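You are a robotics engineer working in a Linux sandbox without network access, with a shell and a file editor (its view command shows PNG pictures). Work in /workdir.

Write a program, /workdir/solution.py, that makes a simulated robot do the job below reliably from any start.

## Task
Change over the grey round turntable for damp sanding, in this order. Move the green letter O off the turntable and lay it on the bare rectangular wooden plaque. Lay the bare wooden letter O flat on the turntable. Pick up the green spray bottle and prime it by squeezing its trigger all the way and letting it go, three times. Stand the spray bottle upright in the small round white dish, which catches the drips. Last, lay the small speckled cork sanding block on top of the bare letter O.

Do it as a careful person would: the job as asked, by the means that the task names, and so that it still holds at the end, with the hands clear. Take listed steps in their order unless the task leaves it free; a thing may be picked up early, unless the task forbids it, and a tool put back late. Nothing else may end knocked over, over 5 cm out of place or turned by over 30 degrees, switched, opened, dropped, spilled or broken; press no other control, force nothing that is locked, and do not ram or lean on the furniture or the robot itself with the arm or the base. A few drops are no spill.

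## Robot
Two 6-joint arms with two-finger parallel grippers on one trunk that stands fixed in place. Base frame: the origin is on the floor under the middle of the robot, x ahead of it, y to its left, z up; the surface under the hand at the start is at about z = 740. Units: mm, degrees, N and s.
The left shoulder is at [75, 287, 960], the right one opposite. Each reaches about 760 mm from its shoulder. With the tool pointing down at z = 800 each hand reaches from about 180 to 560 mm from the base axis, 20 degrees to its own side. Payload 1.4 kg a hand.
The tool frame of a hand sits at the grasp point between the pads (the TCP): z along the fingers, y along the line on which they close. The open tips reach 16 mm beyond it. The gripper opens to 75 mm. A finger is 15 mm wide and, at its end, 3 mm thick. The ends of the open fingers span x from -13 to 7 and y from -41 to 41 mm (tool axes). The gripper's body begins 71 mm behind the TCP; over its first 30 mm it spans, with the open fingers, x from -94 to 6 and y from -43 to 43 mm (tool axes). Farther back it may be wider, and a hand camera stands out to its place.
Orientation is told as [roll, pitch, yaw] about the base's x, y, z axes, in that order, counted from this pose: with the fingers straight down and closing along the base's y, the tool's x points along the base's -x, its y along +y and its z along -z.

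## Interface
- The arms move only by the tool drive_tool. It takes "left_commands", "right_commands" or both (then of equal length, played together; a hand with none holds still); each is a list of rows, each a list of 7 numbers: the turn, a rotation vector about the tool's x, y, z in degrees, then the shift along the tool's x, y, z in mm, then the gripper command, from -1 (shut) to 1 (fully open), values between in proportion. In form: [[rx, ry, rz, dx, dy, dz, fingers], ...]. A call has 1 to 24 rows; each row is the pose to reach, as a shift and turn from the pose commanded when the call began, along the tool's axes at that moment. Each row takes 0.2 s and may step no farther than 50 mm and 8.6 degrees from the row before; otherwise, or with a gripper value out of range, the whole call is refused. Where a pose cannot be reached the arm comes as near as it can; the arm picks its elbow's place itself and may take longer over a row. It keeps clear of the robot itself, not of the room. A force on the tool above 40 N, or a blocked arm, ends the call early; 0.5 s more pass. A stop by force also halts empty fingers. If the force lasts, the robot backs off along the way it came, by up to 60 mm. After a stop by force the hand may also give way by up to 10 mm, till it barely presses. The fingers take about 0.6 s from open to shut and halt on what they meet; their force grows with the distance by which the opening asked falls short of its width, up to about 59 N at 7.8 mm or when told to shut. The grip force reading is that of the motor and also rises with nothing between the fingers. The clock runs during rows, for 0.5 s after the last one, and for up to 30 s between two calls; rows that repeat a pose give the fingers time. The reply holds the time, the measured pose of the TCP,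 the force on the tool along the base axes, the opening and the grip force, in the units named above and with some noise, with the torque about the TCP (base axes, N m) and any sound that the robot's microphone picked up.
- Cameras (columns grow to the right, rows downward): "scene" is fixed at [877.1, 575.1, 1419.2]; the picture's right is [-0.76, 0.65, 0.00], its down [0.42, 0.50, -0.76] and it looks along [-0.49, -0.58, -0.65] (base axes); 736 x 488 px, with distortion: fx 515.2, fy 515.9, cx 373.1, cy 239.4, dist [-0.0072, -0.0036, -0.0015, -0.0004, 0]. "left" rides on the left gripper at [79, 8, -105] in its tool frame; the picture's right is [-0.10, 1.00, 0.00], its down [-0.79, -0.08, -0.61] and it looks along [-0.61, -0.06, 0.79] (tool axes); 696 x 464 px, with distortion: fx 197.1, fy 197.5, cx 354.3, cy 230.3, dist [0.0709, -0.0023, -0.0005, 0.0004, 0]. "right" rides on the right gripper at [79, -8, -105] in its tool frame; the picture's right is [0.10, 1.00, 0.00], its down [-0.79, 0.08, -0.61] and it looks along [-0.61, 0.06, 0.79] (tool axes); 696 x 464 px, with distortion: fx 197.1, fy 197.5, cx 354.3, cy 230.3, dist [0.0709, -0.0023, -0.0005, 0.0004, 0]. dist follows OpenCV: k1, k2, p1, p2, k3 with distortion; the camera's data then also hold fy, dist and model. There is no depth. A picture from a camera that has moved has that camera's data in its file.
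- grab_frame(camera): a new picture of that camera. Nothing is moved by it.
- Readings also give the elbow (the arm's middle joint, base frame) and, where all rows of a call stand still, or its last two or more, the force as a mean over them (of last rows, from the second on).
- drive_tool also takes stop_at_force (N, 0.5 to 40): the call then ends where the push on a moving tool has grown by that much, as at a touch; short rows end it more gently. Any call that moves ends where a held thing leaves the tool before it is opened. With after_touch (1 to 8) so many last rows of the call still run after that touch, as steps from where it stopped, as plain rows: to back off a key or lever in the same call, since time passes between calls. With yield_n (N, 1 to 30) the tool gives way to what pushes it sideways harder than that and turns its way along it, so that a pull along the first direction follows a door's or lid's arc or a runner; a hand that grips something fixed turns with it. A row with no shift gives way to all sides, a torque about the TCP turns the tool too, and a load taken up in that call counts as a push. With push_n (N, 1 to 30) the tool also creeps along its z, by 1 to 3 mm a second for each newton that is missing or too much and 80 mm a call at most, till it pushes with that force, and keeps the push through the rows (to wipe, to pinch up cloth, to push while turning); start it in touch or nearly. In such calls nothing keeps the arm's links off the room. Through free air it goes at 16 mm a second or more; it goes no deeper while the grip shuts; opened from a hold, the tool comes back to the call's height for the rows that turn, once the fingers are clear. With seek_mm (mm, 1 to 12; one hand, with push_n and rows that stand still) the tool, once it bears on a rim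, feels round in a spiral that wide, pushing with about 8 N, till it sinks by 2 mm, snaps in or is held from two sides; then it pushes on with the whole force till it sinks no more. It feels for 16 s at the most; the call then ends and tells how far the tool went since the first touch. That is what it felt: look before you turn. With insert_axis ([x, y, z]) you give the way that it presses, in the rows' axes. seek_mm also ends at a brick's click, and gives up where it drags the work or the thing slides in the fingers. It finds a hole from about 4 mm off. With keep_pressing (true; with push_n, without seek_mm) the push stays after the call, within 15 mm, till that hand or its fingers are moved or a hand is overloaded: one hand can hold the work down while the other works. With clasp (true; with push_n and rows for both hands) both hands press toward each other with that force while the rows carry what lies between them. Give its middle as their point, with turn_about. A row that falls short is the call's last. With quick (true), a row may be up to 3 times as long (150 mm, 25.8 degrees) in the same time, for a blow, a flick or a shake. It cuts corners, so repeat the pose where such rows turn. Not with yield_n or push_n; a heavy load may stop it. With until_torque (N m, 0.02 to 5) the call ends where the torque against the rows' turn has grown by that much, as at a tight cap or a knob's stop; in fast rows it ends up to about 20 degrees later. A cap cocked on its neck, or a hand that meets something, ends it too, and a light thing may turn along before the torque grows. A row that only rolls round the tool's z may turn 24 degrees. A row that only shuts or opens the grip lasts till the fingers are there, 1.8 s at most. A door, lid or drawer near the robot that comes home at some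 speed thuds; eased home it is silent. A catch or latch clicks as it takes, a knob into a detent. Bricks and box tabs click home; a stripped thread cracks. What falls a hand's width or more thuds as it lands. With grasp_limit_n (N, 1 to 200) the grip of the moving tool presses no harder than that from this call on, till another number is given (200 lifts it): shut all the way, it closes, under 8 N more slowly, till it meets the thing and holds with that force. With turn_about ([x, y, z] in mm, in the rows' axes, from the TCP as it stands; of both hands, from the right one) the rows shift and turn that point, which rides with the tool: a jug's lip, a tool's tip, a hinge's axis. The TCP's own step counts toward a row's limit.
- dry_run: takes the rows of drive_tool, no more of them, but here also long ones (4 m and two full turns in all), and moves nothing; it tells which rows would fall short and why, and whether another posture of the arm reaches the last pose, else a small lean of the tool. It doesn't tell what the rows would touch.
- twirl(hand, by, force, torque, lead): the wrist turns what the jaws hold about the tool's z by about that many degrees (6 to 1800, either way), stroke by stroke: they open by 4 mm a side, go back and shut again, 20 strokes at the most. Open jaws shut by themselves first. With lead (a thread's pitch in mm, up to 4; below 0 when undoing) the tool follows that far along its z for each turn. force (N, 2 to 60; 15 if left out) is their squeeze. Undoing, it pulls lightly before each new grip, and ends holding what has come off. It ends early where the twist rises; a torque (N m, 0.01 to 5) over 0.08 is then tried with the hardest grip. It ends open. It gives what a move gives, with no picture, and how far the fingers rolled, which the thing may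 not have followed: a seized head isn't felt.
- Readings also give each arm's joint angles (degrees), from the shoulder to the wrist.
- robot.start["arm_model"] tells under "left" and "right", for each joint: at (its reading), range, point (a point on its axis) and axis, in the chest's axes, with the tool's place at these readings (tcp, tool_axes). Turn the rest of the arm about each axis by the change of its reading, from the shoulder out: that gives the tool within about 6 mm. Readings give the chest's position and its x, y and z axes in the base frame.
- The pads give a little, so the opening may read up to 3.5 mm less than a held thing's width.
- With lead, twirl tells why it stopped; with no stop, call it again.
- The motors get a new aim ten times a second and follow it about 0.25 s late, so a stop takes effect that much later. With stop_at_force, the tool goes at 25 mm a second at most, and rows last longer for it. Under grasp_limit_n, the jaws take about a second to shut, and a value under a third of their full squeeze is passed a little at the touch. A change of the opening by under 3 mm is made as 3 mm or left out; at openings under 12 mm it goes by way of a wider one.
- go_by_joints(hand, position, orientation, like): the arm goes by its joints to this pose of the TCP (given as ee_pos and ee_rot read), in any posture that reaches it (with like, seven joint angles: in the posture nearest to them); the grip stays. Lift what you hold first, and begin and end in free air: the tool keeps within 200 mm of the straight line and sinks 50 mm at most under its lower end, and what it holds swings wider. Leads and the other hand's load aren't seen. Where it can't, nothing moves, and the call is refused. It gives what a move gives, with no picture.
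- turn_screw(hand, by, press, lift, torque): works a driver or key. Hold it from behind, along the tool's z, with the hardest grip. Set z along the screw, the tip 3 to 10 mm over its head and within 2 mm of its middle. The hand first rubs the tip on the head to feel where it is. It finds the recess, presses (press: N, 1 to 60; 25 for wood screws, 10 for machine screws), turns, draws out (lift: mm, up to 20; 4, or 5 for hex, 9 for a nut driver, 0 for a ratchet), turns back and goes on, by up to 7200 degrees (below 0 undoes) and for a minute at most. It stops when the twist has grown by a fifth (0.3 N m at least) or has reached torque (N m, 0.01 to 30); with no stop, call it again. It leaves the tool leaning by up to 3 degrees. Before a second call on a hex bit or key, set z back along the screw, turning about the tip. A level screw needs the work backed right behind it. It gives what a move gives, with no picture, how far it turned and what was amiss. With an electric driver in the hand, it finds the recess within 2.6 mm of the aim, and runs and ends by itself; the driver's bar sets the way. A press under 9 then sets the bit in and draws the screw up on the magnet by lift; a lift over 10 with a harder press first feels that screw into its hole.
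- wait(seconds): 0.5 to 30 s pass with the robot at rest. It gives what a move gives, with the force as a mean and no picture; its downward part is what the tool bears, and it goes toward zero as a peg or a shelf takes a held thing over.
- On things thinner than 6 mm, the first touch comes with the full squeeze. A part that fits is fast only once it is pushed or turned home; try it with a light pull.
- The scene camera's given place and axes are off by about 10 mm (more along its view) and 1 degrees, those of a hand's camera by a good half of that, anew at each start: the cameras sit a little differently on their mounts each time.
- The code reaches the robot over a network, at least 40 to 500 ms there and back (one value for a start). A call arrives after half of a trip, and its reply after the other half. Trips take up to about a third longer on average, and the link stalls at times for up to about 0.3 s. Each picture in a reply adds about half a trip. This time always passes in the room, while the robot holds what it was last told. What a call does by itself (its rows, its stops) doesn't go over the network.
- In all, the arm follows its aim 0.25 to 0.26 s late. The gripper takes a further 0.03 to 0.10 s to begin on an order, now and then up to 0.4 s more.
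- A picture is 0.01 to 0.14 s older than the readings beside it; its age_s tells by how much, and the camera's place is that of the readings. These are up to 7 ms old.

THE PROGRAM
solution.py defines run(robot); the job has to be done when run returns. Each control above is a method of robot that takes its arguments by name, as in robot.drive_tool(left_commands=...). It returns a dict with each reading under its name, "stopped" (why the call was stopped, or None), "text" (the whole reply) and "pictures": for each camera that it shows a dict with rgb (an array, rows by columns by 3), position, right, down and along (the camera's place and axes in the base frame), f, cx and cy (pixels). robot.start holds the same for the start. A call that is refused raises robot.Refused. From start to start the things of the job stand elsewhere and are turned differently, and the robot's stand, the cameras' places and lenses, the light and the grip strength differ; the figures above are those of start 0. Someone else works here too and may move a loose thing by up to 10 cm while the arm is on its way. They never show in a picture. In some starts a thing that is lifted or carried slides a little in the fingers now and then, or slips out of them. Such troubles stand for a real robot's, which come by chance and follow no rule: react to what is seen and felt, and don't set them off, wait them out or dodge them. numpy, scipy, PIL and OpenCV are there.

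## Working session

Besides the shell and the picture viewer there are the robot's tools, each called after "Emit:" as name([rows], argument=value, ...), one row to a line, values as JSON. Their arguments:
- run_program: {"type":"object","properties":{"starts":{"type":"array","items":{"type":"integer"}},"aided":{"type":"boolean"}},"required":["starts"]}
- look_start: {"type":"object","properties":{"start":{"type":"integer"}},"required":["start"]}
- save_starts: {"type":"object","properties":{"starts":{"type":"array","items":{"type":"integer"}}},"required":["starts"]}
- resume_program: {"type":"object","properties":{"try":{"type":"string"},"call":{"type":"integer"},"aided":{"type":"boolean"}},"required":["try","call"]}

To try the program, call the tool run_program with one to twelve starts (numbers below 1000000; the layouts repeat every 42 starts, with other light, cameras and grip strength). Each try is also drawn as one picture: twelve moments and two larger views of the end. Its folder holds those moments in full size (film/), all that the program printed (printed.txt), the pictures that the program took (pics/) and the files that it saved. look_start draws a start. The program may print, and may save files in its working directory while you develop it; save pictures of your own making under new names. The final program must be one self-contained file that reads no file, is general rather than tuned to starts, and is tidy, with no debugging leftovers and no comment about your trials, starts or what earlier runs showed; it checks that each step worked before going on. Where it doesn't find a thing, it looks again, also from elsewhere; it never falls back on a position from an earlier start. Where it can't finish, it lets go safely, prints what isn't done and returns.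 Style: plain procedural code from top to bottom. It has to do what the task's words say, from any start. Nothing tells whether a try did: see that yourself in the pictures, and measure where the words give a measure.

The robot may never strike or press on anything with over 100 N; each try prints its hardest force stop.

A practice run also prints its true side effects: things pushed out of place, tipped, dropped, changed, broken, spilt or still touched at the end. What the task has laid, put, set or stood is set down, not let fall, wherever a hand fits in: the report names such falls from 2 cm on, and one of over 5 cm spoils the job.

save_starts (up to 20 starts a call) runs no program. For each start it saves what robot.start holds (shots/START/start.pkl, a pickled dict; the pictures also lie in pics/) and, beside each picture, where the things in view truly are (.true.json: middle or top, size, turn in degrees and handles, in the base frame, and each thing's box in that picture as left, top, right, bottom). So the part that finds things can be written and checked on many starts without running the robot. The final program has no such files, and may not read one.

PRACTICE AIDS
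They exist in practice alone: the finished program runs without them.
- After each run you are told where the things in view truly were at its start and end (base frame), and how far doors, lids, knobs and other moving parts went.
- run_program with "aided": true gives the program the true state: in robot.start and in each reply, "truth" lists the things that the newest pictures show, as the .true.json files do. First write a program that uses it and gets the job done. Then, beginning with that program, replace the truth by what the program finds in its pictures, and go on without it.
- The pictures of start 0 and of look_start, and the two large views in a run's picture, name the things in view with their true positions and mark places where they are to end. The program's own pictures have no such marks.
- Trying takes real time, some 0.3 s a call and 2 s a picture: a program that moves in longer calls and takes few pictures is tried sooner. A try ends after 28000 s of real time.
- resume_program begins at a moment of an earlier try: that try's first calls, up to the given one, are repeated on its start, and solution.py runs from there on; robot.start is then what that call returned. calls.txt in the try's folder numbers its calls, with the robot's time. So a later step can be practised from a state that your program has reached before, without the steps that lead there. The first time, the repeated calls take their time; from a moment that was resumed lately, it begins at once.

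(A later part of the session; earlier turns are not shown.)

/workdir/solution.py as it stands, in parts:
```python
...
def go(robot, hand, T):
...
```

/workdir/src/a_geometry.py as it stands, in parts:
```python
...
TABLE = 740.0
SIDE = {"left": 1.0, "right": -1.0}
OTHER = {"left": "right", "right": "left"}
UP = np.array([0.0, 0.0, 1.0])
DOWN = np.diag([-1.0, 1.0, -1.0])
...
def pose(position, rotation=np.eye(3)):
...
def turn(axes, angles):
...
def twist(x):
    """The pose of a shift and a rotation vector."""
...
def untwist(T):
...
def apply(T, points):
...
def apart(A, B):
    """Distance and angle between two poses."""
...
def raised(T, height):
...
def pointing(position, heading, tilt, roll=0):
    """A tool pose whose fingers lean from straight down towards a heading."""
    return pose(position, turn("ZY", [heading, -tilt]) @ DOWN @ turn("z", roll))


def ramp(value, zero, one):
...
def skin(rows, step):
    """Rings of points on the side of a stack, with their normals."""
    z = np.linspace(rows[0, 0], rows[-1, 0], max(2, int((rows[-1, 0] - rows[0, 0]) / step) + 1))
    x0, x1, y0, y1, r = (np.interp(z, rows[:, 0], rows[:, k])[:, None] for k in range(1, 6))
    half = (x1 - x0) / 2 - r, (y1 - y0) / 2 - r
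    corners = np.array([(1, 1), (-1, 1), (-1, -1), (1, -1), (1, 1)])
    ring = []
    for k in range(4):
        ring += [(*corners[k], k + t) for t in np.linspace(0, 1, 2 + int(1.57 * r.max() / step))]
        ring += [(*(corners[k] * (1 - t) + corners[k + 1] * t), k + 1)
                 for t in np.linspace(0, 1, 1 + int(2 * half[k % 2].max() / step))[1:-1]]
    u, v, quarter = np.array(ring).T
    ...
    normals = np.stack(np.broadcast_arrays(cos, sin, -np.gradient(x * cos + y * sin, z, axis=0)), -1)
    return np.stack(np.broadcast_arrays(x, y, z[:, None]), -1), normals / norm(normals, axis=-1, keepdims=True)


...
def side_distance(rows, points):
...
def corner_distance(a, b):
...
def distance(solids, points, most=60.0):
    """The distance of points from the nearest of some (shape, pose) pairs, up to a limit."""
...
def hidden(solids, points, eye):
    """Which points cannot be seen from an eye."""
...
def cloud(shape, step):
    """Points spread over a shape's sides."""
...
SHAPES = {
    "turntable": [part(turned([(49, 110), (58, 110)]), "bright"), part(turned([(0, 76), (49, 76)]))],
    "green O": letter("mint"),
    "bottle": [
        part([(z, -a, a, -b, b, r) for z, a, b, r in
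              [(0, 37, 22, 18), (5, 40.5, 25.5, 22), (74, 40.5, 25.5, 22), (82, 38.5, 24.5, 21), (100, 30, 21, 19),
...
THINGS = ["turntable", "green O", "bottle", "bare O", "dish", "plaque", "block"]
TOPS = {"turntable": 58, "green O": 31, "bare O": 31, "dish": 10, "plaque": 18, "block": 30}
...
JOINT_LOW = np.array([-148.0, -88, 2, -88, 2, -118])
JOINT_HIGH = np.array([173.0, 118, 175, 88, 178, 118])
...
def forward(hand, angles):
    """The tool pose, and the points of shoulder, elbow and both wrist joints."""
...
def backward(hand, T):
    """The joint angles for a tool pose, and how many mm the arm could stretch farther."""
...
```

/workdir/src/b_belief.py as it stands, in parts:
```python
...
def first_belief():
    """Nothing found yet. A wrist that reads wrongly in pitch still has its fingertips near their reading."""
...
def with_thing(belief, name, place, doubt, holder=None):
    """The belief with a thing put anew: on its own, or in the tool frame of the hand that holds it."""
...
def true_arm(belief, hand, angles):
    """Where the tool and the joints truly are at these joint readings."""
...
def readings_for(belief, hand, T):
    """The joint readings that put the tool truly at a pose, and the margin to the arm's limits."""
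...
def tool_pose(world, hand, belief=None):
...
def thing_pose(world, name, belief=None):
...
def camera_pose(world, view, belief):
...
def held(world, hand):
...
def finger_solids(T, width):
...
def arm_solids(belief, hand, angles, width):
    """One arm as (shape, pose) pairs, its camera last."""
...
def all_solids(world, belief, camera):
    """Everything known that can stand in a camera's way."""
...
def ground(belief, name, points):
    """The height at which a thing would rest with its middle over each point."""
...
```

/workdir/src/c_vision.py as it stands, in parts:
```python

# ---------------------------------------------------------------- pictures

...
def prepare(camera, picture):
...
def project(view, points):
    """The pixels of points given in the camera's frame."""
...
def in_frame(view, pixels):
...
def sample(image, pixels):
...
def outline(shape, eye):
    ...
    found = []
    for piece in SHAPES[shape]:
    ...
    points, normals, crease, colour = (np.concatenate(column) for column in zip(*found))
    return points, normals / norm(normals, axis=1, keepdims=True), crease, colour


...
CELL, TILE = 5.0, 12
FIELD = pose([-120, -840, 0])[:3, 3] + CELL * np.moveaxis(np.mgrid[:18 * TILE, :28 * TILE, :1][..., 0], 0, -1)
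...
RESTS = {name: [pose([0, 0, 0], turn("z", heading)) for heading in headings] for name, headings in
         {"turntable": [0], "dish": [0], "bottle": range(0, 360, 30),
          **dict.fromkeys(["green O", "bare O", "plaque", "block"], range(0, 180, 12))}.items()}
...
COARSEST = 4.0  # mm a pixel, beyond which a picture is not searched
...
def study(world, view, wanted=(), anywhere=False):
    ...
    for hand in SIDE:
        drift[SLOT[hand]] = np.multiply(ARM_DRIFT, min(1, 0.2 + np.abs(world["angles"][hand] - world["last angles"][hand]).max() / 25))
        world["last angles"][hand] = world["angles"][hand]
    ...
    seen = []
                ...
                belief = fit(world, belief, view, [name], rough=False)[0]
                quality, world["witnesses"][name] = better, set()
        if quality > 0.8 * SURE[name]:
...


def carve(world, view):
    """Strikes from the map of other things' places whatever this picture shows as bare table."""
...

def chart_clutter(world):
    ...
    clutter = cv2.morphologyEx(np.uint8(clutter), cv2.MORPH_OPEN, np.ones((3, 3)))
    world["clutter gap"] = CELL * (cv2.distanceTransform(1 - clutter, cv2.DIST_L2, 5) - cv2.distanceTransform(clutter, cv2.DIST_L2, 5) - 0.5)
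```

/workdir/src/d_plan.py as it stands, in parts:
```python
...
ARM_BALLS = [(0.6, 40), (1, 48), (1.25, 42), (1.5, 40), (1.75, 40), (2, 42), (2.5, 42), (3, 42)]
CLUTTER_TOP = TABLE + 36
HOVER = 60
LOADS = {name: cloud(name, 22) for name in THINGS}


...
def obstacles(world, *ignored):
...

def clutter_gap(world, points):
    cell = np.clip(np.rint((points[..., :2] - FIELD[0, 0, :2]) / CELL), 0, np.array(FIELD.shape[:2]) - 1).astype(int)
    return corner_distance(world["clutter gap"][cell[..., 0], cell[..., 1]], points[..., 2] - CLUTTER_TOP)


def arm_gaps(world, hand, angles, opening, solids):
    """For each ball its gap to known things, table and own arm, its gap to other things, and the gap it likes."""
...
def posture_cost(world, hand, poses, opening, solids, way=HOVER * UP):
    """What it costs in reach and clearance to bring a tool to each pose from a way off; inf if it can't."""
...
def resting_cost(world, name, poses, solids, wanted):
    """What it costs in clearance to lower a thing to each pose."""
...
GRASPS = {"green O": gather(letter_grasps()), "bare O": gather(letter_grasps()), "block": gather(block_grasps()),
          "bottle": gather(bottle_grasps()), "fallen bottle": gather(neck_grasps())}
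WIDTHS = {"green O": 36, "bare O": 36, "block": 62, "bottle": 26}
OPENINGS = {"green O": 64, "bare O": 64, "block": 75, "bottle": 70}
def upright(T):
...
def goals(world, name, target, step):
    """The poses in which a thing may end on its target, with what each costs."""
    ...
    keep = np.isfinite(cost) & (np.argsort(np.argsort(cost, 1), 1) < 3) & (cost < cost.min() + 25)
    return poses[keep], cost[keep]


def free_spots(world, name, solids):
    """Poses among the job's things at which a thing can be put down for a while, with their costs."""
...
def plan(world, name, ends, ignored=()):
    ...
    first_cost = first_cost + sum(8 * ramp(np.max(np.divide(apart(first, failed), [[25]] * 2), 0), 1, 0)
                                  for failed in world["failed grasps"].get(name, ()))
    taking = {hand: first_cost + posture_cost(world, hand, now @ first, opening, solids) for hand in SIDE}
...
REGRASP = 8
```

View /tmp/a.png

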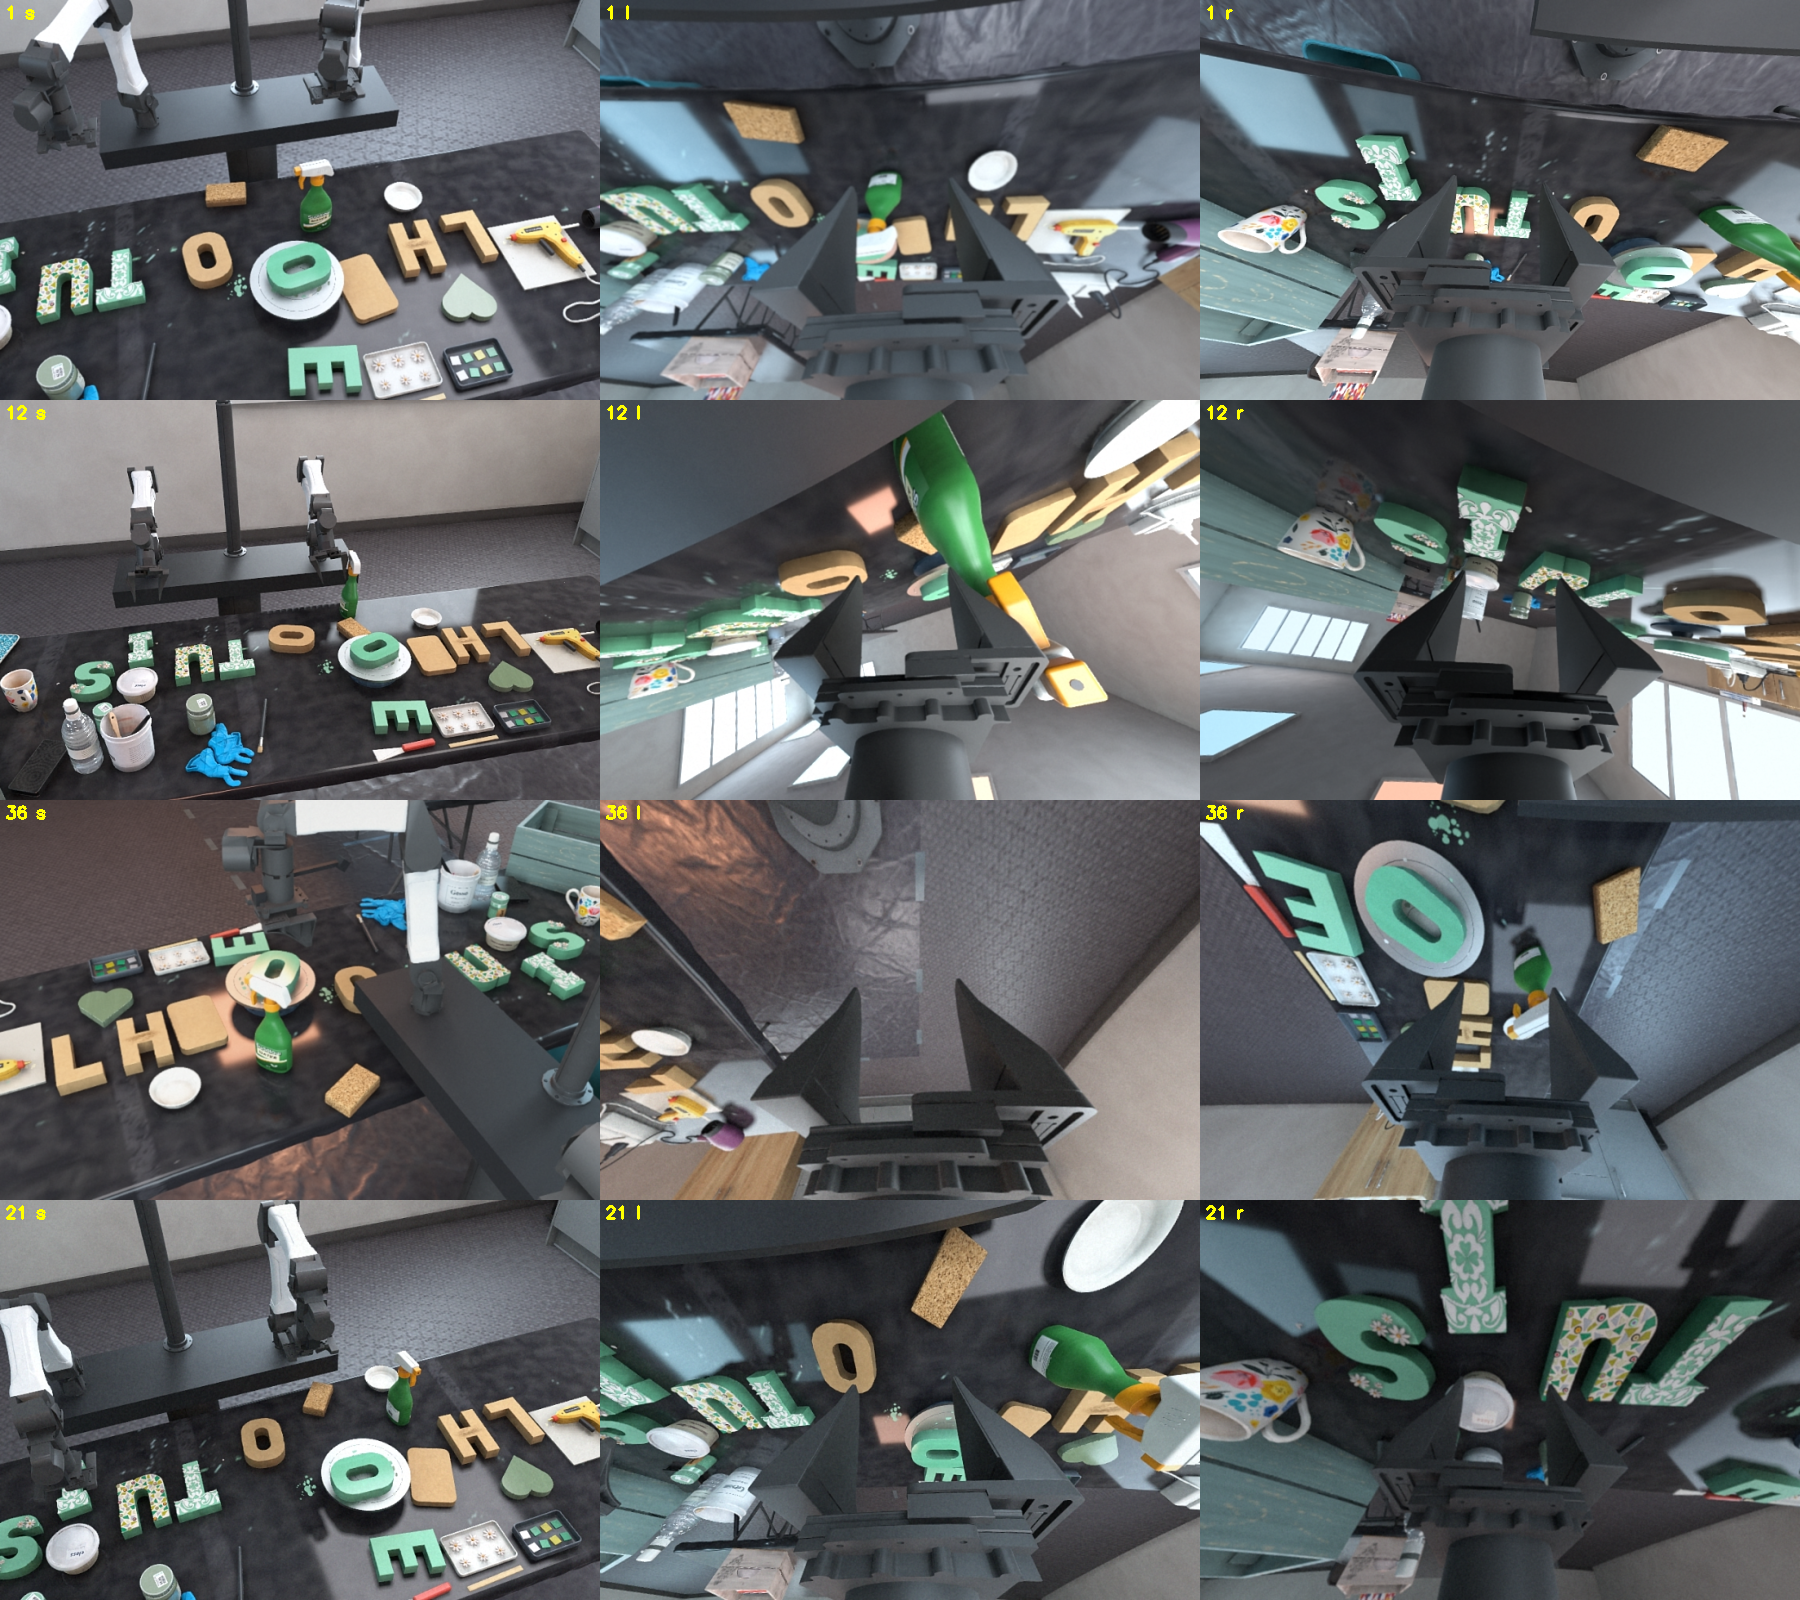

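```bash
cd /workdir && python - <<'E'
import re
p='src/a_geometry.py'; s=open(p).read()
s=s.replace('''    return pose(position, turn("ZY", [heading, -tilt]) @ DOWN @ turn("z", roll))
''','''    return pose(position, turn("ZY", np.stack(np.broadcast_arrays(heading, -tilt), -1)) @ DOWN @ turn("z", roll))


def level(T, height):
    """A pose stood upright at a height, with its heading kept."""
    return pose([*T[:2, 3], height], turn("z", np.degrees(np.arctan2(T[1, 0], T[0, 0]))))


def unit(vectors):
    return vectors / norm(vectors, axis=-1, keepdims=True)
''')
s=s.replace('''normals / norm(normals, axis=-1, keepdims=True)''','unit(normals)')
open(p,'w').write(s)

p='src/c_vision.py'; s=open(p).read()
s=s.replace('normals / norm(normals, axis=1, keepdims=True)','unit(normals)')
i=s.index('def carve(world, view):')
s=s[:i]+'''def bare_table(world, view):
    """The cells of the field that a picture shows as bare table."""
    belief, camera = world["belief"], camera_pose(world, view, world["belief"])
    points = FIELD + (TABLE + 16) * UP
    pixels = project(view, apply(inv(camera), points))
    free = in_frame(view, pixels) & (sample(view["colours"]["dark"], pixels) > 0.5)
    free &= norm(points - camera[:3, 3], axis=-1) < COARSEST * view["focal"][0]
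    free[free] = ~hidden(all_solids(world, belief, view["camera"]), points[free], camera[:3, 3])
    return free


def signed_gap(mask):
    """For each cell of the field, how far it lies outside a region."""
    mask = np.uint8(mask)
    return CELL * (cv2.distanceTransform(1 - mask, cv2.DIST_L2, 5) - cv2.distanceTransform(mask, cv2.DIST_L2, 5) - 0.5)


def chart_clutter(world, records):
    """Maps where other things may stand, and how high: low among the job's things, tall far from them."""
    clutter = np.ones(FIELD.shape[:2], bool)
    for view, state in records:
        clutter &= ~bare_table({**state, "belief": {**state["belief"], "error": world["belief"]["error"]}}, view)
    area = np.zeros(clutter.shape, np.uint8)
    places = world["belief"]["place"]
    for name, T in places.items():
        clutter &= side_distance(SHAPES[name][0]["rows"], apply(inv(T), FIELD + (T[2, 3] + 27) * UP)) > 9
    cells = np.int32([(T[:2, 3] - FIELD[0, 0, :2])[::-1] / CELL for T in places.values()])
    cv2.fillConvexPoly(area, cv2.convexHull(cells), 1)
    world["clutter gap"] = signed_gap(cv2.morphologyEx(np.uint8(clutter), cv2.MORPH_OPEN, np.ones((3, 3))))
    world["outside"] = signed_gap(area)
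'''
open(p,'w').write(s)

p='src/d_plan.py'; s=open(p).read()
s=s.replace('''def clutter_gap(world, points):
    cell = np.clip(np.rint((points[..., :2] - FIELD[0, 0, :2]) / CELL), 0, np.array(FIELD.shape[:2]) - 1).astype(int)
    return corner_distance(world["clutter gap"][cell[..., 0], cell[..., 1]], points[..., 2] - CLUTTER_TOP)
''','''def other_arm(world, hand):
    other = OTHER[hand]
    load = [(name, thing_pose(world, name)) for name in THINGS if name == held(world, other)]
    return arm_solids(world["belief"], other, world["angles"][other], world["width"][other]) + load


def charted(chart, points):
    cell = np.clip(np.rint((points[..., :2] - FIELD[0, 0, :2]) / CELL), 0, np.array(chart.shape) - 1).astype(int)
    return chart[cell[..., 0], cell[..., 1]]


def clutter_gap(world, points):
    top = TABLE + 36 + 190 * ramp(charted(world["outside"], points), 240, 560)
    return corner_distance(charted(world["clutter gap"], points), points[..., 2] - top)
''').replace('CLUTTER_TOP = TABLE + 36\n','')
i=s.index('def free_spots(')
s=s[:i]+'''def free_spots(world, name):
    """Poses among the job's things at which a thing can be put down for a while, with their costs."""
    places = FIELD[::7, ::7][world["outside"][::7, ::7] < 20] + TABLE * UP
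    here = thing_pose(world, name)[None, :3, 3] * [1, 1, 0]
    places = np.vstack([places, here + ground(world["belief"], name, here) * UP])
    poses = pose(places[:, None], turn("z", np.arange(0, 360 if name == "bottle" else 180, 22.5)))
    cost = resting_cost(world, name, poses, obstacles(world, name), 30)
    if name == "green O" and places[-1, 2] > TABLE + 40:
        cost[-1] = 0
    return poses[cost < 6], cost[cost < 6]


def laying_cost(world, hand, name, grasps, ends, ignored=()):
    """What it costs to lay a thing down in each of some poses, for each grasp."""
    solids = obstacles(world, name, *ignored)
    return posture_cost(world, hand, ends[0] @ grasps[:, None], OPENINGS[name] - 10, solids) + ends[1]


def plan(world, name, onward_cost, ignored=()):
    """The cheapest way to take a thing for its next use, at once or by way of a free spot.

    onward_cost(hand, grasps) tells what that use costs. Returns the whole cost, the hand, its grasp
    and the spot to go to first, if any.
    """
    now, solids, opening = world["belief"]["place"][name], obstacles(world, name, *ignored), OPENINGS[name]
    grasps, grasp_cost = GRASPS[name]
    first, first_cost = GRASPS[name if upright(now) or name != "bottle" else "fallen bottle"]
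    for failed in world["failed grasps"][name]:
        first_cost = first_cost + 8 * ramp(np.max(apart(first, failed), 0), 25, 0)
    taking = {hand: first_cost + posture_cost(world, hand, now @ first, opening, solids) for hand in SIDE}
    options = [(np.inf, None, None, None)]
    for hand in SIDE:
        able = np.flatnonzero(taking[hand] < taking[hand].min() + 25)
        if len(able) and first is grasps:
            total = taking[hand][able] + onward_cost(hand, grasps[able])
            options.append((total.min(), hand, grasps[able[total.argmin()]], None))
    spots, spot_cost = free_spots(world, name)
    if min(option[0] for option in options) > REGRASP + 4 and len(spots):
        onwards = np.full(len(spots), np.inf)
        for hand in SIDE:
            rest = grasp_cost + onward_cost(hand, grasps)
            able = np.argsort(rest)[:60]
            total = posture_cost(world, hand, spots[:, None] @ grasps[able], opening, solids) + rest[able]
            onwards = np.minimum(onwards, total.min(1))
        useful = np.argsort(onwards + spot_cost)[:150]
        for hand in SIDE:
            able = np.argsort(taking[hand])[:200]
            total = posture_cost(world, hand, spots[useful, None] @ first[able], opening, solids) + taking[hand][able]
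            total += (onwards + spot_cost)[useful, None] + REGRASP
            spot, grasp = np.unravel_index(total.argmin(), total.shape)
            options.append((total.min(), hand, first[able[grasp]], spots[useful[spot]]))
    return min(options, key=lambda option: option[0])


# The squeezing hand comes from the side, with one finger before the trigger and one behind the collar.
SQUEEZES = np.array([pointing([-15.5, 0, height], heading, tilt, roll) for heading in (90, -90)
                     for height, roll, tilts in ((147, 0, (90, 96, 102)), (163, 180, (60, 70, 80, 90))) for tilt in tilts])
OPEN_HAND = np.concatenate([apply(T, cloud(shape, 8)) for shape, T in
                            finger_solids(np.eye(4), 75) + finger_solids(np.eye(4), 48) + [("palm", np.eye(4))]])
RUN_IN = 70


def priming_options(world, holder, grasps):
    """For each grasp of the bottle: the least cost of priming, the bottle's pose and the other hand's squeeze."""
    solids = obstacles(world, "bottle")
    places = FIELD[::12, ::12][world["outside"][::12, ::12] < 300]
    places = places[(np.abs(places[:, 0] - 420) < 200) & (np.abs(places[:, 1]) < 330)]
    places = (places[:, None] + np.outer(TABLE + np.array([55, 95, 135]), UP)).reshape(-1, 3)
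    poses = pose(places[:, None], turn("z", np.arange(0, 360, 15))).reshape(-1, 4, 4)
    load, middle = apply(poses, LOADS["bottle"]), poses[:, :3, 3]
    below = middle * [1, 1, 0] + (TABLE + 10) * UP
    cost = (12 * ramp(np.minimum(distance(solids, load), clutter_gap(world, load)).min(1), 40, 10) ** 2
            + 3 * ramp(np.minimum(distance(solids, below, 100), clutter_gap(world, below)), 100, 0)
            + (middle[:, 2] - TABLE) / 25 + np.maximum(charted(world["outside"], middle), 0) / 40 + poses[:, 0, 0] - 1)
    poses, cost = poses[cost < 14], cost[cost < 14]
    tools = poses[:, None] @ SQUEEZES
    cost = cost[:, None] + posture_cost(world, OTHER[holder], tools, 75, solids, -RUN_IN * tools[..., :3, 2])
    keep = np.argsort(cost.min(1))[:500]
    poses, cost = poses[keep], cost[keep]
    holding = posture_cost(world, holder, poses @ grasps[:, None], WIDTHS["bottle"], solids, 10 * UP)
    gaps = np.array([distance(finger_solids(grasp, WIDTHS["bottle"]) + [("palm", grasp), ("camera", grasp)],
                              apply(SQUEEZES, OPEN_HAND), 30).min(1) for grasp in grasps])
    total = cost + holding[..., None] + np.where(gaps > 4, 12 * ramp(gaps, 25, 0) ** 2, np.inf)[:, None]
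    place, squeeze = np.unravel_index(total.reshape(len(grasps), -1).argmin(1), cost.shape)
    return total.min((1, 2)), poses[place], SQUEEZES[squeeze]
'''
s=s.replace('HOVER = 60\n','HOVER = 60\nREGRASP = 8\n')
s=s.replace('''    return poses[keep], cost[keep]


def free_spots''','''    return poses[keep], cost[keep] - cost.min()


def free_spots''')
open(p,'w').write(s)
E
cat > src/e_motion.py <<'E'


# ---------------------------------------------------------------- moving

HIGH = TABLE + 275  # above every thing of the job


def read_pose(reply, hand):
    return pose(reply[hand + "_ee_pos"], turn("xyz", reply[hand + "_ee_rot"]) @ DOWN)


def note(world, reply):
    for hand in SIDE:
        world["angles"][hand] = backward(hand, read_pose(reply, hand))[0]
        world["width"][hand] = reply[hand + "_width"]


def check_hold(world):
    """Raises if a thing has left the hand that held it."""
    for hand in SIDE:
        name = held(world, hand)
        if name and world["width"][hand] < 12:
            count_as_put_down(world, name)
            raise RuntimeError(f"the {name} slipped out of the {hand} hand")


def count_as_put_down(world, name, T=None):
    if T is None:
        T = thing_pose(world, name)
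        T = level(T, ground(world["belief"], name, T[None, :3, 3])[0])
    world["belief"] = with_thing(world["belief"], name, T, RESTING)
    world["witnesses"][name] = set()


def drive(world, hand, corners, stride=30, **options):
    """Commands a hand along straight lines through some poses. Tells whether a touch ended the move."""
    aims = [world["aim"][hand]]
    for corner in corners:
        step = untwist(inv(aims[-1]) @ corner)
        count = max(1, int(np.ceil(max(norm(step[:3]) / stride, norm(step[3:]) / min(6, stride / 2)))))
        aims += list(aims[-1] @ twist(np.outer(np.arange(1, count + 1) / count, step)))
    world["parked"].discard(hand)
    for first in range(1, len(aims), 24):
        batch = np.array(aims[first:first + 24])
        rows = [[*step[3:], *step[:3], world["opening"][hand] / 37.5 - 1]
                for step in untwist(inv(world["aim"][hand]) @ batch).tolist()]
        reply = world["robot"].drive_tool(**{hand + "_commands": rows}, **options)
        note(world, reply)
        world["aim"][hand] = batch[-1]
        if reply["stopped"]:
            now = read_pose(reply, hand)
            world["aim"][hand] = pose(now[:3, 3], batch[np.sum(apart(batch, now), 0).argmin(), :3, :3])
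            world["aim unsure"].add(hand)
        check_hold(world)
        if reply["stopped"] and "stop_at_force" not in options:
            raise RuntimeError(f"the {hand} arm stopped: {reply['stopped']}")
        if reply["stopped"]:
            return True
    return False


def set_fingers(world, hand, opening):
    if opening != world["opening"][hand]:
        world["opening"][hand] = opening
        drive(world, hand, [world["aim"][hand]] * 2)


def corrected_aim(world, hand, T):
    """The command for a true pose near by: the soft joints will fall as far short of it as they do now."""
    wanted = forward(hand, readings_for(world["belief"], hand, T)[0])[0]
    read, aim = forward(hand, world["angles"][hand])[0], world["aim"][hand]
    lag = np.clip(untwist(inv(read) @ aim), [-22] * 3 + [-4] * 3, [22] * 3 + [4] * 3)
    return wanted @ twist(lag)


def feel(world, hand, T, force=8):
    """Goes slowly to a true pose near by, and tells whether it touched something first."""
    return drive(world, hand, [corrected_aim(world, hand, T)], 3, stop_at_force=force)


def path_cost(world, hand, poses):
    """For paths of commanded poses, what each pose costs in reach and clearance, and its smallest gap."""
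    belief, name = world["belief"], held(world, hand)
    angles, stretch = backward(hand, poses)
    margin = np.minimum(stretch, np.minimum(angles - JOINT_LOW, JOINT_HIGH - angles).min(-1))
    solids = obstacles(world) + other_arm(world, hand)
    known, other, wanted = arm_gaps(world, hand, angles, world["width"][hand], solids)
    gaps, wanted = np.minimum(known, other), np.minimum(wanted + 22, 45)
    if name:
        load = apply(true_arm(belief, hand, angles)[0] @ belief["place"][name], LOADS[name])
        gap = np.minimum(np.minimum(distance(solids, load, 40), load[..., 2] - TABLE), clutter_gap(world, load))
        gaps, wanted = np.concatenate([gaps, gap.min(-1, keepdims=True)], -1), np.r_[wanted, 35]
    cost = (4 * np.maximum(0, 1 - gaps / wanted) ** 2 + np.maximum(0, -gaps)).max(-1) + 2 * np.maximum(0, 1 - margin)
    cost[..., 1:] += np.maximum(0, np.abs(np.diff(angles, axis=-2)).max(-1) - 15)
    return cost, np.minimum(gaps.min(-1), margin + 5)


def route(world, hand, goal):
    """Commanded poses up to some joint angles: the joints' own way, bent round whatever is in it."""
    start = backward(hand, world["aim"][hand])[0]
    ends = forward(hand, np.array([start, goal]))[0]
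    shares = np.linspace(0, 1, int(np.clip(max(np.abs(goal - start).max() / 3.5, apart(*ends)[0] / 16), 9, 44)))
    direct = forward(hand, start + np.outer(shares, goal - start))[0]
    if held(world, hand):
        upward = unit(ends[0, 2, :3] + np.outer(shares, ends[1, 2, :3] - ends[0, 2, :3]))
        leaning = np.einsum("nij,nj->ni", direct[:, :3, :3], upward)
        righting = np.cross(leaning, UP) / np.sinc(np.arccos(np.clip(leaning[:, 2:], -0.99, 1)) / np.pi)
        direct[:, :3, :3] = Rotation.from_rotvec(righting).as_matrix() @ direct[:, :3, :3]
    knots = [0, 0.14, 0.38, 0.62, 0.86, 1]
    hats = np.array([np.interp(shares, knots, np.eye(6)[k]) for k in range(1, 5)]).T
    arches = np.array([0.6, 1, 1, 0.6])[:, None] * (np.outer([0, 30, 60, 110, 170, 240], UP)[:, None])
    bends, spread = arches, np.full((4, 3), 20 + 0.1 * apart(*ends)[0])
    for _ in range(12):
        paths = pose(hats @ bends) @ direct
        cost, gaps = path_cost(world, hand, paths)
        length = norm(np.diff(paths[..., :3, 3], axis=1), axis=-1).sum(1)
        dip = np.maximum(0, ends[:, 2, 3].min() - 10 - paths[..., 2, 3]).sum(1)
        order = np.argsort(cost.sum(1) + length / 100 + dip / 20)
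        best, gap = paths[order[0]], gaps[order[0]]
        if cost[order[0]].max() < 0.3 + cost[order[0], [0, -1]].max() and cost[order[0]].mean() < 0.3:
            break
        elite = bends[order[:8]]
        spread = 0.6 * spread + 0.4 * elite.std(0) if len(bends) > 8 else spread
        noise = world["dice"].standard_normal((2, 100, 4, 3))
        bends = np.concatenate([elite, elite[0] + 0.7 * spread * (noise[0] + noise[1, :, :1])])
    if gap.min() < min(2, gap[0] - 3, gap[-1] - 3):
        raise RuntimeError(f"no clear path for the {hand} arm")
    return best[1:]


def travel(world, hand, T):
    """Takes a tool through free air to a true pose."""
    if hand in world["aim unsure"]:
        world["aim unsure"].discard(hand)
        aim = world["aim"][hand]
        note(world, world["robot"].go_by_joints(
            hand=hand, position=aim[:3, 3].tolist(), like=np.insert(world["angles"][hand], 2, 0).tolist(),
            orientation=Rotation.from_matrix(aim[:3, :3] @ DOWN).as_euler("xyz", degrees=True).tolist()))
    goal = readings_for(world["belief"], hand, raised(T, 5))[0]
    drive(world, hand, route(world, hand, goal), 22 if held(world, hand) else 35)


def lift(world, hand, height):
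    """Raises a hand, first sideways if something is in the way above it or its load."""
    asides = np.array([np.zeros(3)] + [far * turn("z", heading)[:, 0] for far in (12, 25, 45) for heading in range(0, 360, 30)])
    rises = np.r_[12, 14, 16, np.linspace(20, max(height, 20), 7)]
    shifts = asides[:, None] * np.minimum(np.arange(10) / 2, 1)[:, None] + np.outer(rises, UP)
    read = forward(hand, world["angles"][hand])[0]
    best = shifts[(path_cost(world, hand, pose(shifts) @ read)[0].sum(1) + norm(asides, axis=1) / 4).argmin()]
    drive(world, hand, pose(best[[0, 2, -1]] + 6 * UP) @ world["aim"][hand], 12)


def park(world, hand):
    """Folds an idle arm up at its own side, where it hides least from the scene camera."""
    if hand in world["parked"] or held(world, hand):
        return
    belief = world["belief"]
    swings = np.arange(-20, 121, 10)
    headings = SIDE[hand] * swings
    poses = pointing([60, 300 * SIDE[hand], HIGH + 35] + 270 * turn("z", headings)[..., 0], headings, 20)
    cost = posture_cost(world, hand, poses, 75, obstacles(world), 0 * UP) + np.abs(swings - 50) / 30
    eye = camera_pose(world, world["scene"], belief)[:3, 3]
    points = np.concatenate([apply(T, LOADS[name][::6]) for name, T in obstacles(world)[1:]])
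    for k, angles in enumerate(readings_for(belief, hand, poses)[0]):
        cost[k] += 30 * hidden(arm_solids(belief, hand, angles, 75), points, eye).mean()
    travel(world, hand, poses[cost.argmin()])
    world["parked"].add(hand)


# ---------------------------------------------------------------- looking

SPOTS = FIELD[::10, ::10].reshape(-1, 3) + (TABLE + 20) * UP


def take_picture(world, camera):
    return prepare(camera, world["robot"].grab_frame(camera=camera)["pictures"][camera])


def look(world, camera, wanted=(), anywhere=False):
    return study(world, take_picture(world, camera), wanted, anywhere)


def nearness(places, radius):
    """For each spot of the table, how near it is to one of some poses, from 0 to 1."""
    return np.max([np.exp(-0.5 * (norm(SPOTS[:, :2] - T[:2, 3], axis=1) / radius) ** 2) for T in places], 0)


def best_view(world, hand, interest):
    """The high pose from which a hand's camera sees most of interest: its worth, and how well it sees each spot."""
    bearing, far, height, askew, tilt = world["dice"].uniform([-120, 200, 0, -50, 0], [120, 640, 50, 50, 55], (1500, 5)).T
    places = [60, 300 * SIDE[hand], HIGH] + far[:, None] * turn("z", bearing)[..., 0] + np.outer(height, UP)
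    poses = pointing(places, bearing + askew, tilt)
    poses = poses[posture_cost(world, hand, poses, 75, obstacles(world) + other_arm(world, hand), -15 * UP) < 0.5]
    cameras = poses @ world["mount"][hand]
    local = apply(inv(cameras), SPOTS)
    away = norm(local, axis=-1)
    across, down = (local[..., k] / np.maximum(local[..., 2], 1) for k in (0, 1))
    shown = (ramp(np.abs(across), 1.4, 1) * ramp(down, -1.05, -0.85) * ramp(away, 700, 300)
             * ramp(down - 0.5 * ramp(np.abs(across), 0.4, 1.1), 0, -0.2))
    solids = obstacles(world, *(name for name in THINGS if name != "bottle")) + other_arm(world, hand)
    options = [(0, hand, None, None)]
    for k in np.argsort(-shown @ interest)[:25]:
        clear = shown[k] * ~hidden(solids, SPOTS, cameras[k, :3, 3])
        options.append((clear @ interest + 1e-6, hand, poses[k], clear))
    return max(options, key=lambda option: option[0])


def go_and_see(world, hands, interest):
    """Brings a free hand to the best view. Returns its picture and how well that shows each spot."""
    _, hand, T, shown = max((best_view(world, hand, interest) for hand in hands), key=lambda option: option[0])
    if T is None:
        raise RuntimeError("no place to look from")
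    travel(world, hand, T)
    set_fingers(world, hand, 75)
    return take_picture(world, hand), shown


def survey(world):
    """Finds every thing with two cameras, and charts what else stands on the table."""
    records, unseen = [], np.ones(len(SPOTS))

    def doubtful():
        return [name for name in THINGS if len(world["witnesses"][name]) < 2]

    def examine(view):
        study(world, view, doubtful(), True)
        records.append((view, {**world, "angles": dict(world["angles"]), "width": dict(world["width"])}))

    for camera in ("scene", "left", "right"):
        examine(prepare(camera, world["robot"].start["pictures"][camera]))
    for hand in SIDE:
        if tool_pose(world, hand)[2, 3] < HIGH - 45:
            set_fingers(world, hand, 20)
        lift(world, hand, HIGH - tool_pose(world, hand)[2, 3])
    for count in range(10):
        if count >= 3 and not doubtful():
            break
        places = world["belief"]["place"]
        sure = [T for name, T in places.items() if name not in doubtful()] or [pose([450, 0, TABLE])]
        interest = nearness([*places.values(), *sure], 90)
        if count and doubtful():
            interest = 0.4 * nearness(sure, 300) + 4 * nearness([places.get(name, sure[0]) for name in doubtful()], 50)
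        view, shown = go_and_see(world, [list(SIDE)[count]] if count < 2 else SIDE, interest * unseen)
        unseen *= 1 - 0.85 * shown
        examine(view)
        if count >= 2:
            park(world, OTHER[view["camera"]])
            examine(take_picture(world, "scene"))
    missing = [name for name in THINGS if name not in world["belief"]["place"]]
    if missing:
        raise RuntimeError("did not find the " + " nor the ".join(missing))
    chart_clutter(world, records)


def locate(world, *names):
    """Makes sure of where things are: by the scene camera, else from ever new places."""
    lost = set(names) - set(look(world, "scene", names))
    hands = [hand for hand in SIDE if not held(world, hand)]
    unseen = np.ones(len(SPOTS))
    for count in range(6):
        if not lost:
            return
        interest = nearness([thing_pose(world, name) for name in lost], 70 + 50 * count)
        view, shown = go_and_see(world, hands, interest * unseen)
        unseen *= 1 - 0.7 * shown
        lost -= set(study(world, view, lost, count > 1))
        if lost and count % 2:
            for hand in hands:
                park(world, hand)
            lost -= set(look(world, "scene", lost, count > 1))
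    if lost:
        raise RuntimeError("lost sight of the " + " and the ".join(lost))
E
cat > src/f_job.py <<'E'


# ---------------------------------------------------------------- taking and laying

STROKES = 3
PULLED = 43, 54  # the opening across the collar and a trigger that is pulled all the way


def home_in(world, hand, target, way, tolerance, names):
    """Brings a tool in line with target(), a short way before it. Each new try runs up from farther back."""
    run_up = []
    for count in range(5):
        aim = corrected_aim(world, hand, pose(way) @ target())
        drive(world, hand, [pose(back) @ aim for back in run_up] + [aim], 6)
        look(world, hand, names)
        T, now = target(), tool_pose(world, hand)
        miss = norm(np.cross(T[:3, 3] - now[:3, 3], unit(way)))
        if miss < tolerance * (1 + 0.25 * count) and apart(T, now)[1] < 2.5 + 0.5 * count:
            return
        if miss > 35:
            break
        run_up = [20 * unit(way)]
    raise RuntimeError(f"the {hand} hand did not come in line with the {names[-1]}")


def pick(world, hand, name, grasp):
    park(world, OTHER[hand])
    planned = thing_pose(world, name)
    travel(world, hand, raised(planned @ grasp, HOVER))
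    set_fingers(world, hand, OPENINGS[name])
    if name not in look(world, hand, [name]) and name not in look(world, "scene", [name]):
        raise RuntimeError(f"the {name} is not where it was")
    if np.max(apart(planned, thing_pose(world, name))) > 16:
        raise RuntimeError(f"the {name} has moved")
    world["failed grasps"][name].append(grasp)
    home_in(world, hand, lambda: thing_pose(world, name) @ grasp, 35 * UP, 3, [name])
    T = thing_pose(world, name) @ grasp
    world["touched"].add(name)
    for _ in range(3):
        touched = feel(world, hand, T, 10)
        short = tool_pose(world, hand)[2, 3] - T[2, 3]
        if touched or short < 3:
            break
    if short > 7:
        raise RuntimeError(f"the fingers did not get down round the {name}")
    set_fingers(world, hand, 0)
    if not -7 < world["width"][hand] - WIDTHS[name] < 12:
        set_fingers(world, hand, OPENINGS[name])
        raise RuntimeError(f"the fingers missed the {name}")
    hold = inv(tool_pose(world, hand)) @ thing_pose(world, name)
    world["belief"] = with_thing(world["belief"], name, hold, GRIPPED, hand)
    lift(world, hand, HOVER - 10)
    world["failed grasps"][name].pop()
    look(world, hand, [name])


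def best_end(world, hand, name, ends, inertia):
    """Of some poses for a held thing, the one that suits the way it is held, or None."""
    grasp = inv(world["belief"]["place"][name])
    now = thing_pose(world, name)
    change = norm(ends[0][:, :2, 3] - now[:2, 3], axis=1) + 2 * apart(ends[0], now)[1]
    cost = laying_cost(world, hand, name, grasp[None], ends)[0] + inertia * change
    return ends[0][cost.argmin()] if np.isfinite(cost.min(initial=np.inf)) else None


def set_down(world, hand, name, ends, target=None):
    """Lays a held thing in one of the poses that ends() gives. Returns False if none is in reach."""
    park(world, OTHER[hand])
    names = [name, target] if target else [name]

    def base():
        return thing_pose(world, target) if target else np.eye(4)

    for count in range(4):
        end = best_end(world, hand, name, ends(), 0.03 if count else 0.002)
        if end is None:
            return False
        if count and np.max(apart(raised(end, HOVER), thing_pose(world, name))) < 22:
            break
        travel(world, hand, raised(end, HOVER) @ inv(world["belief"]["place"][name]))
        seen = look(world, "scene", names) + look(world, hand, names)
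        if target and target not in seen:
            locate(world, target)
    end = inv(base()) @ end

    def tool_goal():
        return base() @ end @ inv(world["belief"]["place"][name])

    home_in(world, hand, tool_goal, {"plaque": 45}.get(target, 33) * UP, {"dish": 2, "plaque": 2.5}.get(target, 4), names)
    T = tool_goal()
    if not (feel(world, hand, raised(T, -14)) or feel(world, hand, raised(T, -22))):
        raise RuntimeError(f"the {name} found no rest")
    if tool_pose(world, hand)[2, 3] - T[2, 3] > 9:
        raise RuntimeError(f"the {name} met something before it was down")
    let_go(world, hand, level(thing_pose(world, name), (base() @ end)[2, 3]))
    return True


def let_go(world, hand, T=None):
    name = held(world, hand)
    count_as_put_down(world, name, T)
    set_fingers(world, hand, min(75, world["width"][hand] + (34 if name == "bottle" else 20)))
    drive(world, hand, [raised(world["aim"][hand], HOVER + 12)], 10)
    look(world, hand, [name])


def put_aside(world, hand, name, spot=None):
    """Sets a held thing on a free spot: the one given, else the nearest."""
    def ends():
        poses, cost = free_spots(world, name)
        return poses, cost + np.max(apart(poses, thing_pose(world, name) if spot is None else spot), 0) / 10

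    if not set_down(world, hand, name, ends):
        raise RuntimeError(f"no free spot for the {name}")


def take(world, name, onward_cost):
    """Picks a thing up in a way that suits its next use, after shifting it if need be. Returns the hand."""
    for _ in range(3):
        _, hand, grasp, spot = plan(world, name, onward_cost)
        if hand is None:
            break
        pick(world, hand, name, grasp)
        if spot is None:
            return hand
        put_aside(world, hand, name, spot)
        locate(world, name)
    raise RuntimeError(f"no grasp of the {name} will do")


def rests_on(world, name, target):
    if world["belief"]["holder"][name]:
        return False
    T = inv(thing_pose(world, target)) @ thing_pose(world, name)
    room = {"plaque": (55, 44), "turntable": (55, 55), "dish": (12, 12), "bare O": (28, 35)}[target]
    return T[2, 2] > 0.985 and abs(T[2, 3] - TOPS[target]) < 7 and (np.abs(T[:2, 3]) < room).all()


def bring(world, name, target):
    hand = world["belief"]["holder"][name]
    if not hand:
        locate(world, target, name)
        if rests_on(world, name, target):
            return
        ends = goals(world, name, target, 10)
        hand = take(world, name, lambda arm, grasps: laying_cost(world, arm, name, grasps, ends).min(1, initial=np.inf))
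    if not set_down(world, hand, name, lambda: goals(world, name, target, 5), target):
        put_aside(world, hand, name)
        raise RuntimeError(f"the {name} has to be held in another way")
    locate(world, name)
    if not rests_on(world, name, target):
        raise RuntimeError(f"the {name} did not stay on the {target}")


# ---------------------------------------------------------------- priming

def squeeze_trigger(world, hand):
    """Pulls the trigger and lets it go. The hand follows the trigger, so that the collar stays put."""
    start = world["aim"][hand]
    back = thing_pose(world, "bottle")[:3, 0]
    world["opening"][hand] = 64
    drive(world, hand, [start] * 2)
    for opening, shift in ((57, 5), (0, 9)):
        world["opening"][hand] = opening
        drive(world, hand, [pose(shift * back) @ start] * (2 if opening else 5))
    width = world["width"][hand]
    world["opening"][hand] = 75
    drive(world, hand, [start] * 5)
    return PULLED[0] < width < PULLED[1] and world["width"][hand] > 70


def prime(world):
    holder = world["belief"]["holder"]["bottle"]
    if not holder:
        locate(world, "dish", "bottle")
        ends = goals(world, "bottle", "dish", 10)
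        holder = take(world, "bottle", lambda arm, grasps: priming_options(world, arm, grasps)[0] + np.minimum(
            laying_cost(world, arm, "bottle", grasps, ends).min(1, initial=np.inf), REGRASP + 2))
    hand, grasp = OTHER[holder], inv(world["belief"]["place"]["bottle"])
    cost, place, squeeze = (column[0] for column in priming_options(world, holder, grasp[None]))
    if not np.isfinite(cost):
        put_aside(world, holder, "bottle")
        raise RuntimeError("the bottle has to be held in another way")
    park(world, hand)
    travel(world, holder, place @ grasp)
    look(world, "scene", ["bottle"])

    def tool_goal():
        return thing_pose(world, "bottle") @ squeeze

    set_fingers(world, hand, 75)
    travel(world, hand, tool_goal() @ pose([0, 0, -RUN_IN]))
    if "bottle" not in look(world, hand, ["bottle"]):
        raise RuntimeError("the bottle is not seen as it is held")
    try:
        home_in(world, hand, tool_goal, -38 * tool_goal()[:3, 2], 2.5, ["bottle"])
        if feel(world, hand, tool_goal(), 10) and apart(tool_goal(), tool_pose(world, hand))[0] > 10:
            raise RuntimeError("the fingers did not get round the trigger")
        while world["strokes"] < STROKES:
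            if not squeeze_trigger(world, hand):
                raise RuntimeError("the trigger was not pulled all the way")
            world["strokes"] += 1
    finally:
        set_fingers(world, hand, 75)
        drive(world, hand, [world["aim"][hand] @ pose([0, 0, -RUN_IN - 10])], 10)
    look(world, hand, ["bottle"])


# ---------------------------------------------------------------- the job

def get_clear(world):
    """After trouble: idle fingers open, and a hand that is low among the things comes up."""
    for hand in SIDE:
        gap = path_cost(world, hand, forward(hand, world["angles"][hand][None])[0])[1][0]
        if not held(world, hand):
            set_fingers(world, hand, max(world["opening"][hand], 60))
        if gap < 22:
            lift(world, hand, 45)


def persist(world, tries, step, *arguments):
    """Tries a step until it works, and tells whether it did."""
    for count in range(tries):
        try:
            if count:
                get_clear(world)
            step(world, *arguments)
            return True
        except (RuntimeError, world["robot"].Refused) as trouble:
            print("Trouble:", trouble)
    return False


def rest(world):
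    """Sets down whatever is held and takes both hands clear."""
    for hand in SIDE:
        if held(world, hand):
            put_aside(world, hand, held(world, hand))
        park(world, hand)


def first_world(robot):
    aims = {hand: read_pose(robot.start, hand) for hand in SIDE}
    world = {"robot": robot, "belief": first_belief(), "angles": {}, "width": {}, "aim": aims, "aim unsure": set(),
             "opening": dict.fromkeys(SIDE, 75), "parked": set(), "touched": set(), "strokes": 0,
             "scene": prepare("scene", robot.start["pictures"]["scene"]), "dice": np.random.default_rng(0),
             "mount": {hand: inv(aims[hand]) @ prepare(hand, robot.start["pictures"][hand])["pose"] for hand in SIDE},
             "witnesses": {name: set() for name in THINGS}, "failed grasps": {name: [] for name in THINGS},
             "clutter gap": np.zeros(FIELD.shape[:2]), "outside": np.zeros(FIELD.shape[:2])}
    note(world, robot.start)
    world["last angles"] = dict(world["angles"])
    return world


STEPS = [("find the things", survey),
         ("lay the green O on the plaque", bring, "green O", "plaque"),
         ("lay the bare O on the turntable", bring, "bare O", "turntable"),
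         ("prime the bottle", prime),
         ("stand the bottle in the dish", bring, "bottle", "dish"),
         ("lay the block on the bare O", bring, "block", "bare O")]


def run(robot):
    world = first_world(robot)
    todo = list(STEPS)
    while todo and persist(world, 7, *todo[0][1:]):
        todo.pop(0)
    persist(world, 3, rest)
    print("Not done: " + "; ".join(step[0] for step in todo) if todo else "The turntable is changed over.")
E
cat > dev/wrap.py <<'E'


# ================= development wrapper
import pickle, time, copy, traceback
_N={'green O':'ring letter','bare O':'bare oh letter','plaque':'bare plaque','block':'sanding block','dish':'mixing dish','turntable':'banding wheel top','bottle':'water mister'}
_LOG=[]; _SNAP=[]; _T={'truth':None,'time':0,'calls':0,'pic':None}
np.set_printoptions(precision=1,suppress=True,linewidth=220)
def _log(*a): _LOG.append('%3d %5.1f '%(_T['calls'],_T['time'])+' '.join(str(x) for x in a))
class _Robot:
    def __init__(s,r): s.r=r; s.start=r.start; s.Refused=r.Refused; _T['truth']=r.start.get('truth')
    def __getattr__(s,k):
        f=getattr(s.r,k)
        def g(**kw):
            _T['calls']+=1
            r=f(**kw); _T['time']=r.get('time_s',_T['time'])
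            if k=='grab_frame': _T['truth']=r.get('truth'); _T['pic']=r['pictures'][kw['camera']]
            else:
                h='left' if 'left_commands' in kw or kw.get('hand')=='left' else 'right'
                snd=r['text'][r['text'].find('sound'):][:80].replace('\n',' ') if 'sound' in r['text'] else ''
                _log('     ',k[:5],h[0],len(kw.get(h+'_commands',[])),np.array(r[h+'_ee_pos']),'w',r[h+'_width'],'f',r[h+'_finger_force'],np.array(r[h+'_contact_force']),(r['stopped'] or '')[:70],snd)
            return r
        return g
def _errs(world):
    if not _T['truth']: return ''
    out=''
    things=_T['truth']['things'] if isinstance(_T['truth'],dict) else _T['truth']
    d={t['name']:t for t in things}
    for k,n in _N.items():
        if n in d and k in world['belief']['place']:
            t=d[n]; c=np.array(t.get('centre',t.get('top')))
            m={'bottle':[-8.7,0,112.5],'turntable':[0,0,58],'dish':[0,0,14],'plaque':[0,0,9]}.get(k,[0,0,15.3])
            T=thing_pose(world,k); e=apply(T,np.array([m],float))[0]-c
            if norm(e)>3 or world['belief']['holder'][k]: out+=' %s(%.0f,%.0f,%.0f%s)'%(k[:3],*e,' tilt %s/%.0f'%(t.get('tilt'),np.degrees(np.arccos(min(1,T[2,2])))) if world['belief']['holder'][k] or t.get('tilt') else '')
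    if 'small spray bottle trigger' in d and d['small spray bottle trigger']['now']>0.5: out+=' trig %s'%d['small spray bottle trigger']['now']
    return out
_study=study
def study(world,view,wanted=(),anywhere=False):
    snap=copy.deepcopy({k:v for k,v in world.items() if k not in('robot','scene','clutter gap','outside','dice')})
    t=time.process_time(); seen=_study(world,view,wanted,anywhere)
    pic=_T['pic'] if _T['pic'] is not None else world['robot'].start['pictures'][view['camera']]
    _SNAP.append({'world':snap,'camera':view['camera'],'wanted':list(wanted),'anywhere':anywhere,'truth':_T['truth'],'pic':{**pic,'rgb':cv2.imencode('.png',pic['rgb'])[1]},'after':world['belief']})
    _log('look#%d'%(len(_SNAP)-1),view['camera'],'want',[n[:3] for n in wanted],'seen',' '.join(n[:3] for n in seen),'|',_errs(world),'%.1fs'%(time.process_time()-t))
    return seen
def _trace(name,show=lambda a,r:''):
    f=globals()[name]
    def g(*a,**k):
        t=time.process_time()
        try: r=f(*a,**k)
        except Exception as e: _log('!!',name,repr(e)[:150]); raise
        _log('<',name,[x for x in a[1:] if isinstance(x,str)],show(a,r),'%.1fs'%(time.process_time()-t)); return r
    globals()[name]=g
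def _d(T):
    z=T[:3,2]; return '%s h%.0f t%.0f'%(T[:3,3],np.degrees(np.arctan2(z[1],z[0])),np.degrees(np.arccos(np.clip(-z[2],-1,1))))
_trace('plan',lambda a,r:'cost %.1f %s %s spot %s'%(r[0],r[1],r[2] is not None and _d(thing_pose(a[0],a[1])@r[2]),r[3] is not None and r[3][:3,3]))
_trace('home_in',lambda a,r:'miss %s %.1fdeg'%(tool_pose(a[0],a[1])[:3,3]-a[2]()[:3,3]-a[3],apart(a[2](),tool_pose(a[0],a[1]))[1]))
_trace('feel',lambda a,r:'%s miss %s'%(r,tool_pose(a[0],a[1])[:3,3]-a[2][:3,3]))
_trace('travel',lambda a,r:_d(a[2]))
_trace('route',lambda a,r:'n %d gap %.0f'%(len(r),path_cost(a[0],a[1],r)[1].min()))
for _n in ('pick','set_down','lift','locate','squeeze_trigger','get_clear'): _trace(_n,lambda a,r:r if r is not None else '')
_first_world=first_world
def first_world(robot):
    _T['world']=_first_world(robot); return _T['world']
_run=run
def run(robot):
    try: _run(_Robot(robot))
    except Exception: print(traceback.format_exc()[-1500:])
    open('log.txt','w').write('\n'.join(_LOG)+'\n')
    w=_T['world']; pickle.dump({'snaps':_SNAP,'maps':{k:w[k] for k in('clutter gap','outside')}},open('snaps.pkl','wb'))
E
cat > dev/mk.sh <<'E'
#!/bin/sh
cd /workdir; if [ "$1" = final ]; then cat src/[a-f]_*.py > solution.py; else cat src/[a-f]_*.py dev/wrap.py > solution.py; fi; python -c "import solution" && wc -l solution.py
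E
chmod +x dev/mk.sh; dev/mk.sh
```

```text
1582 solution.py
```

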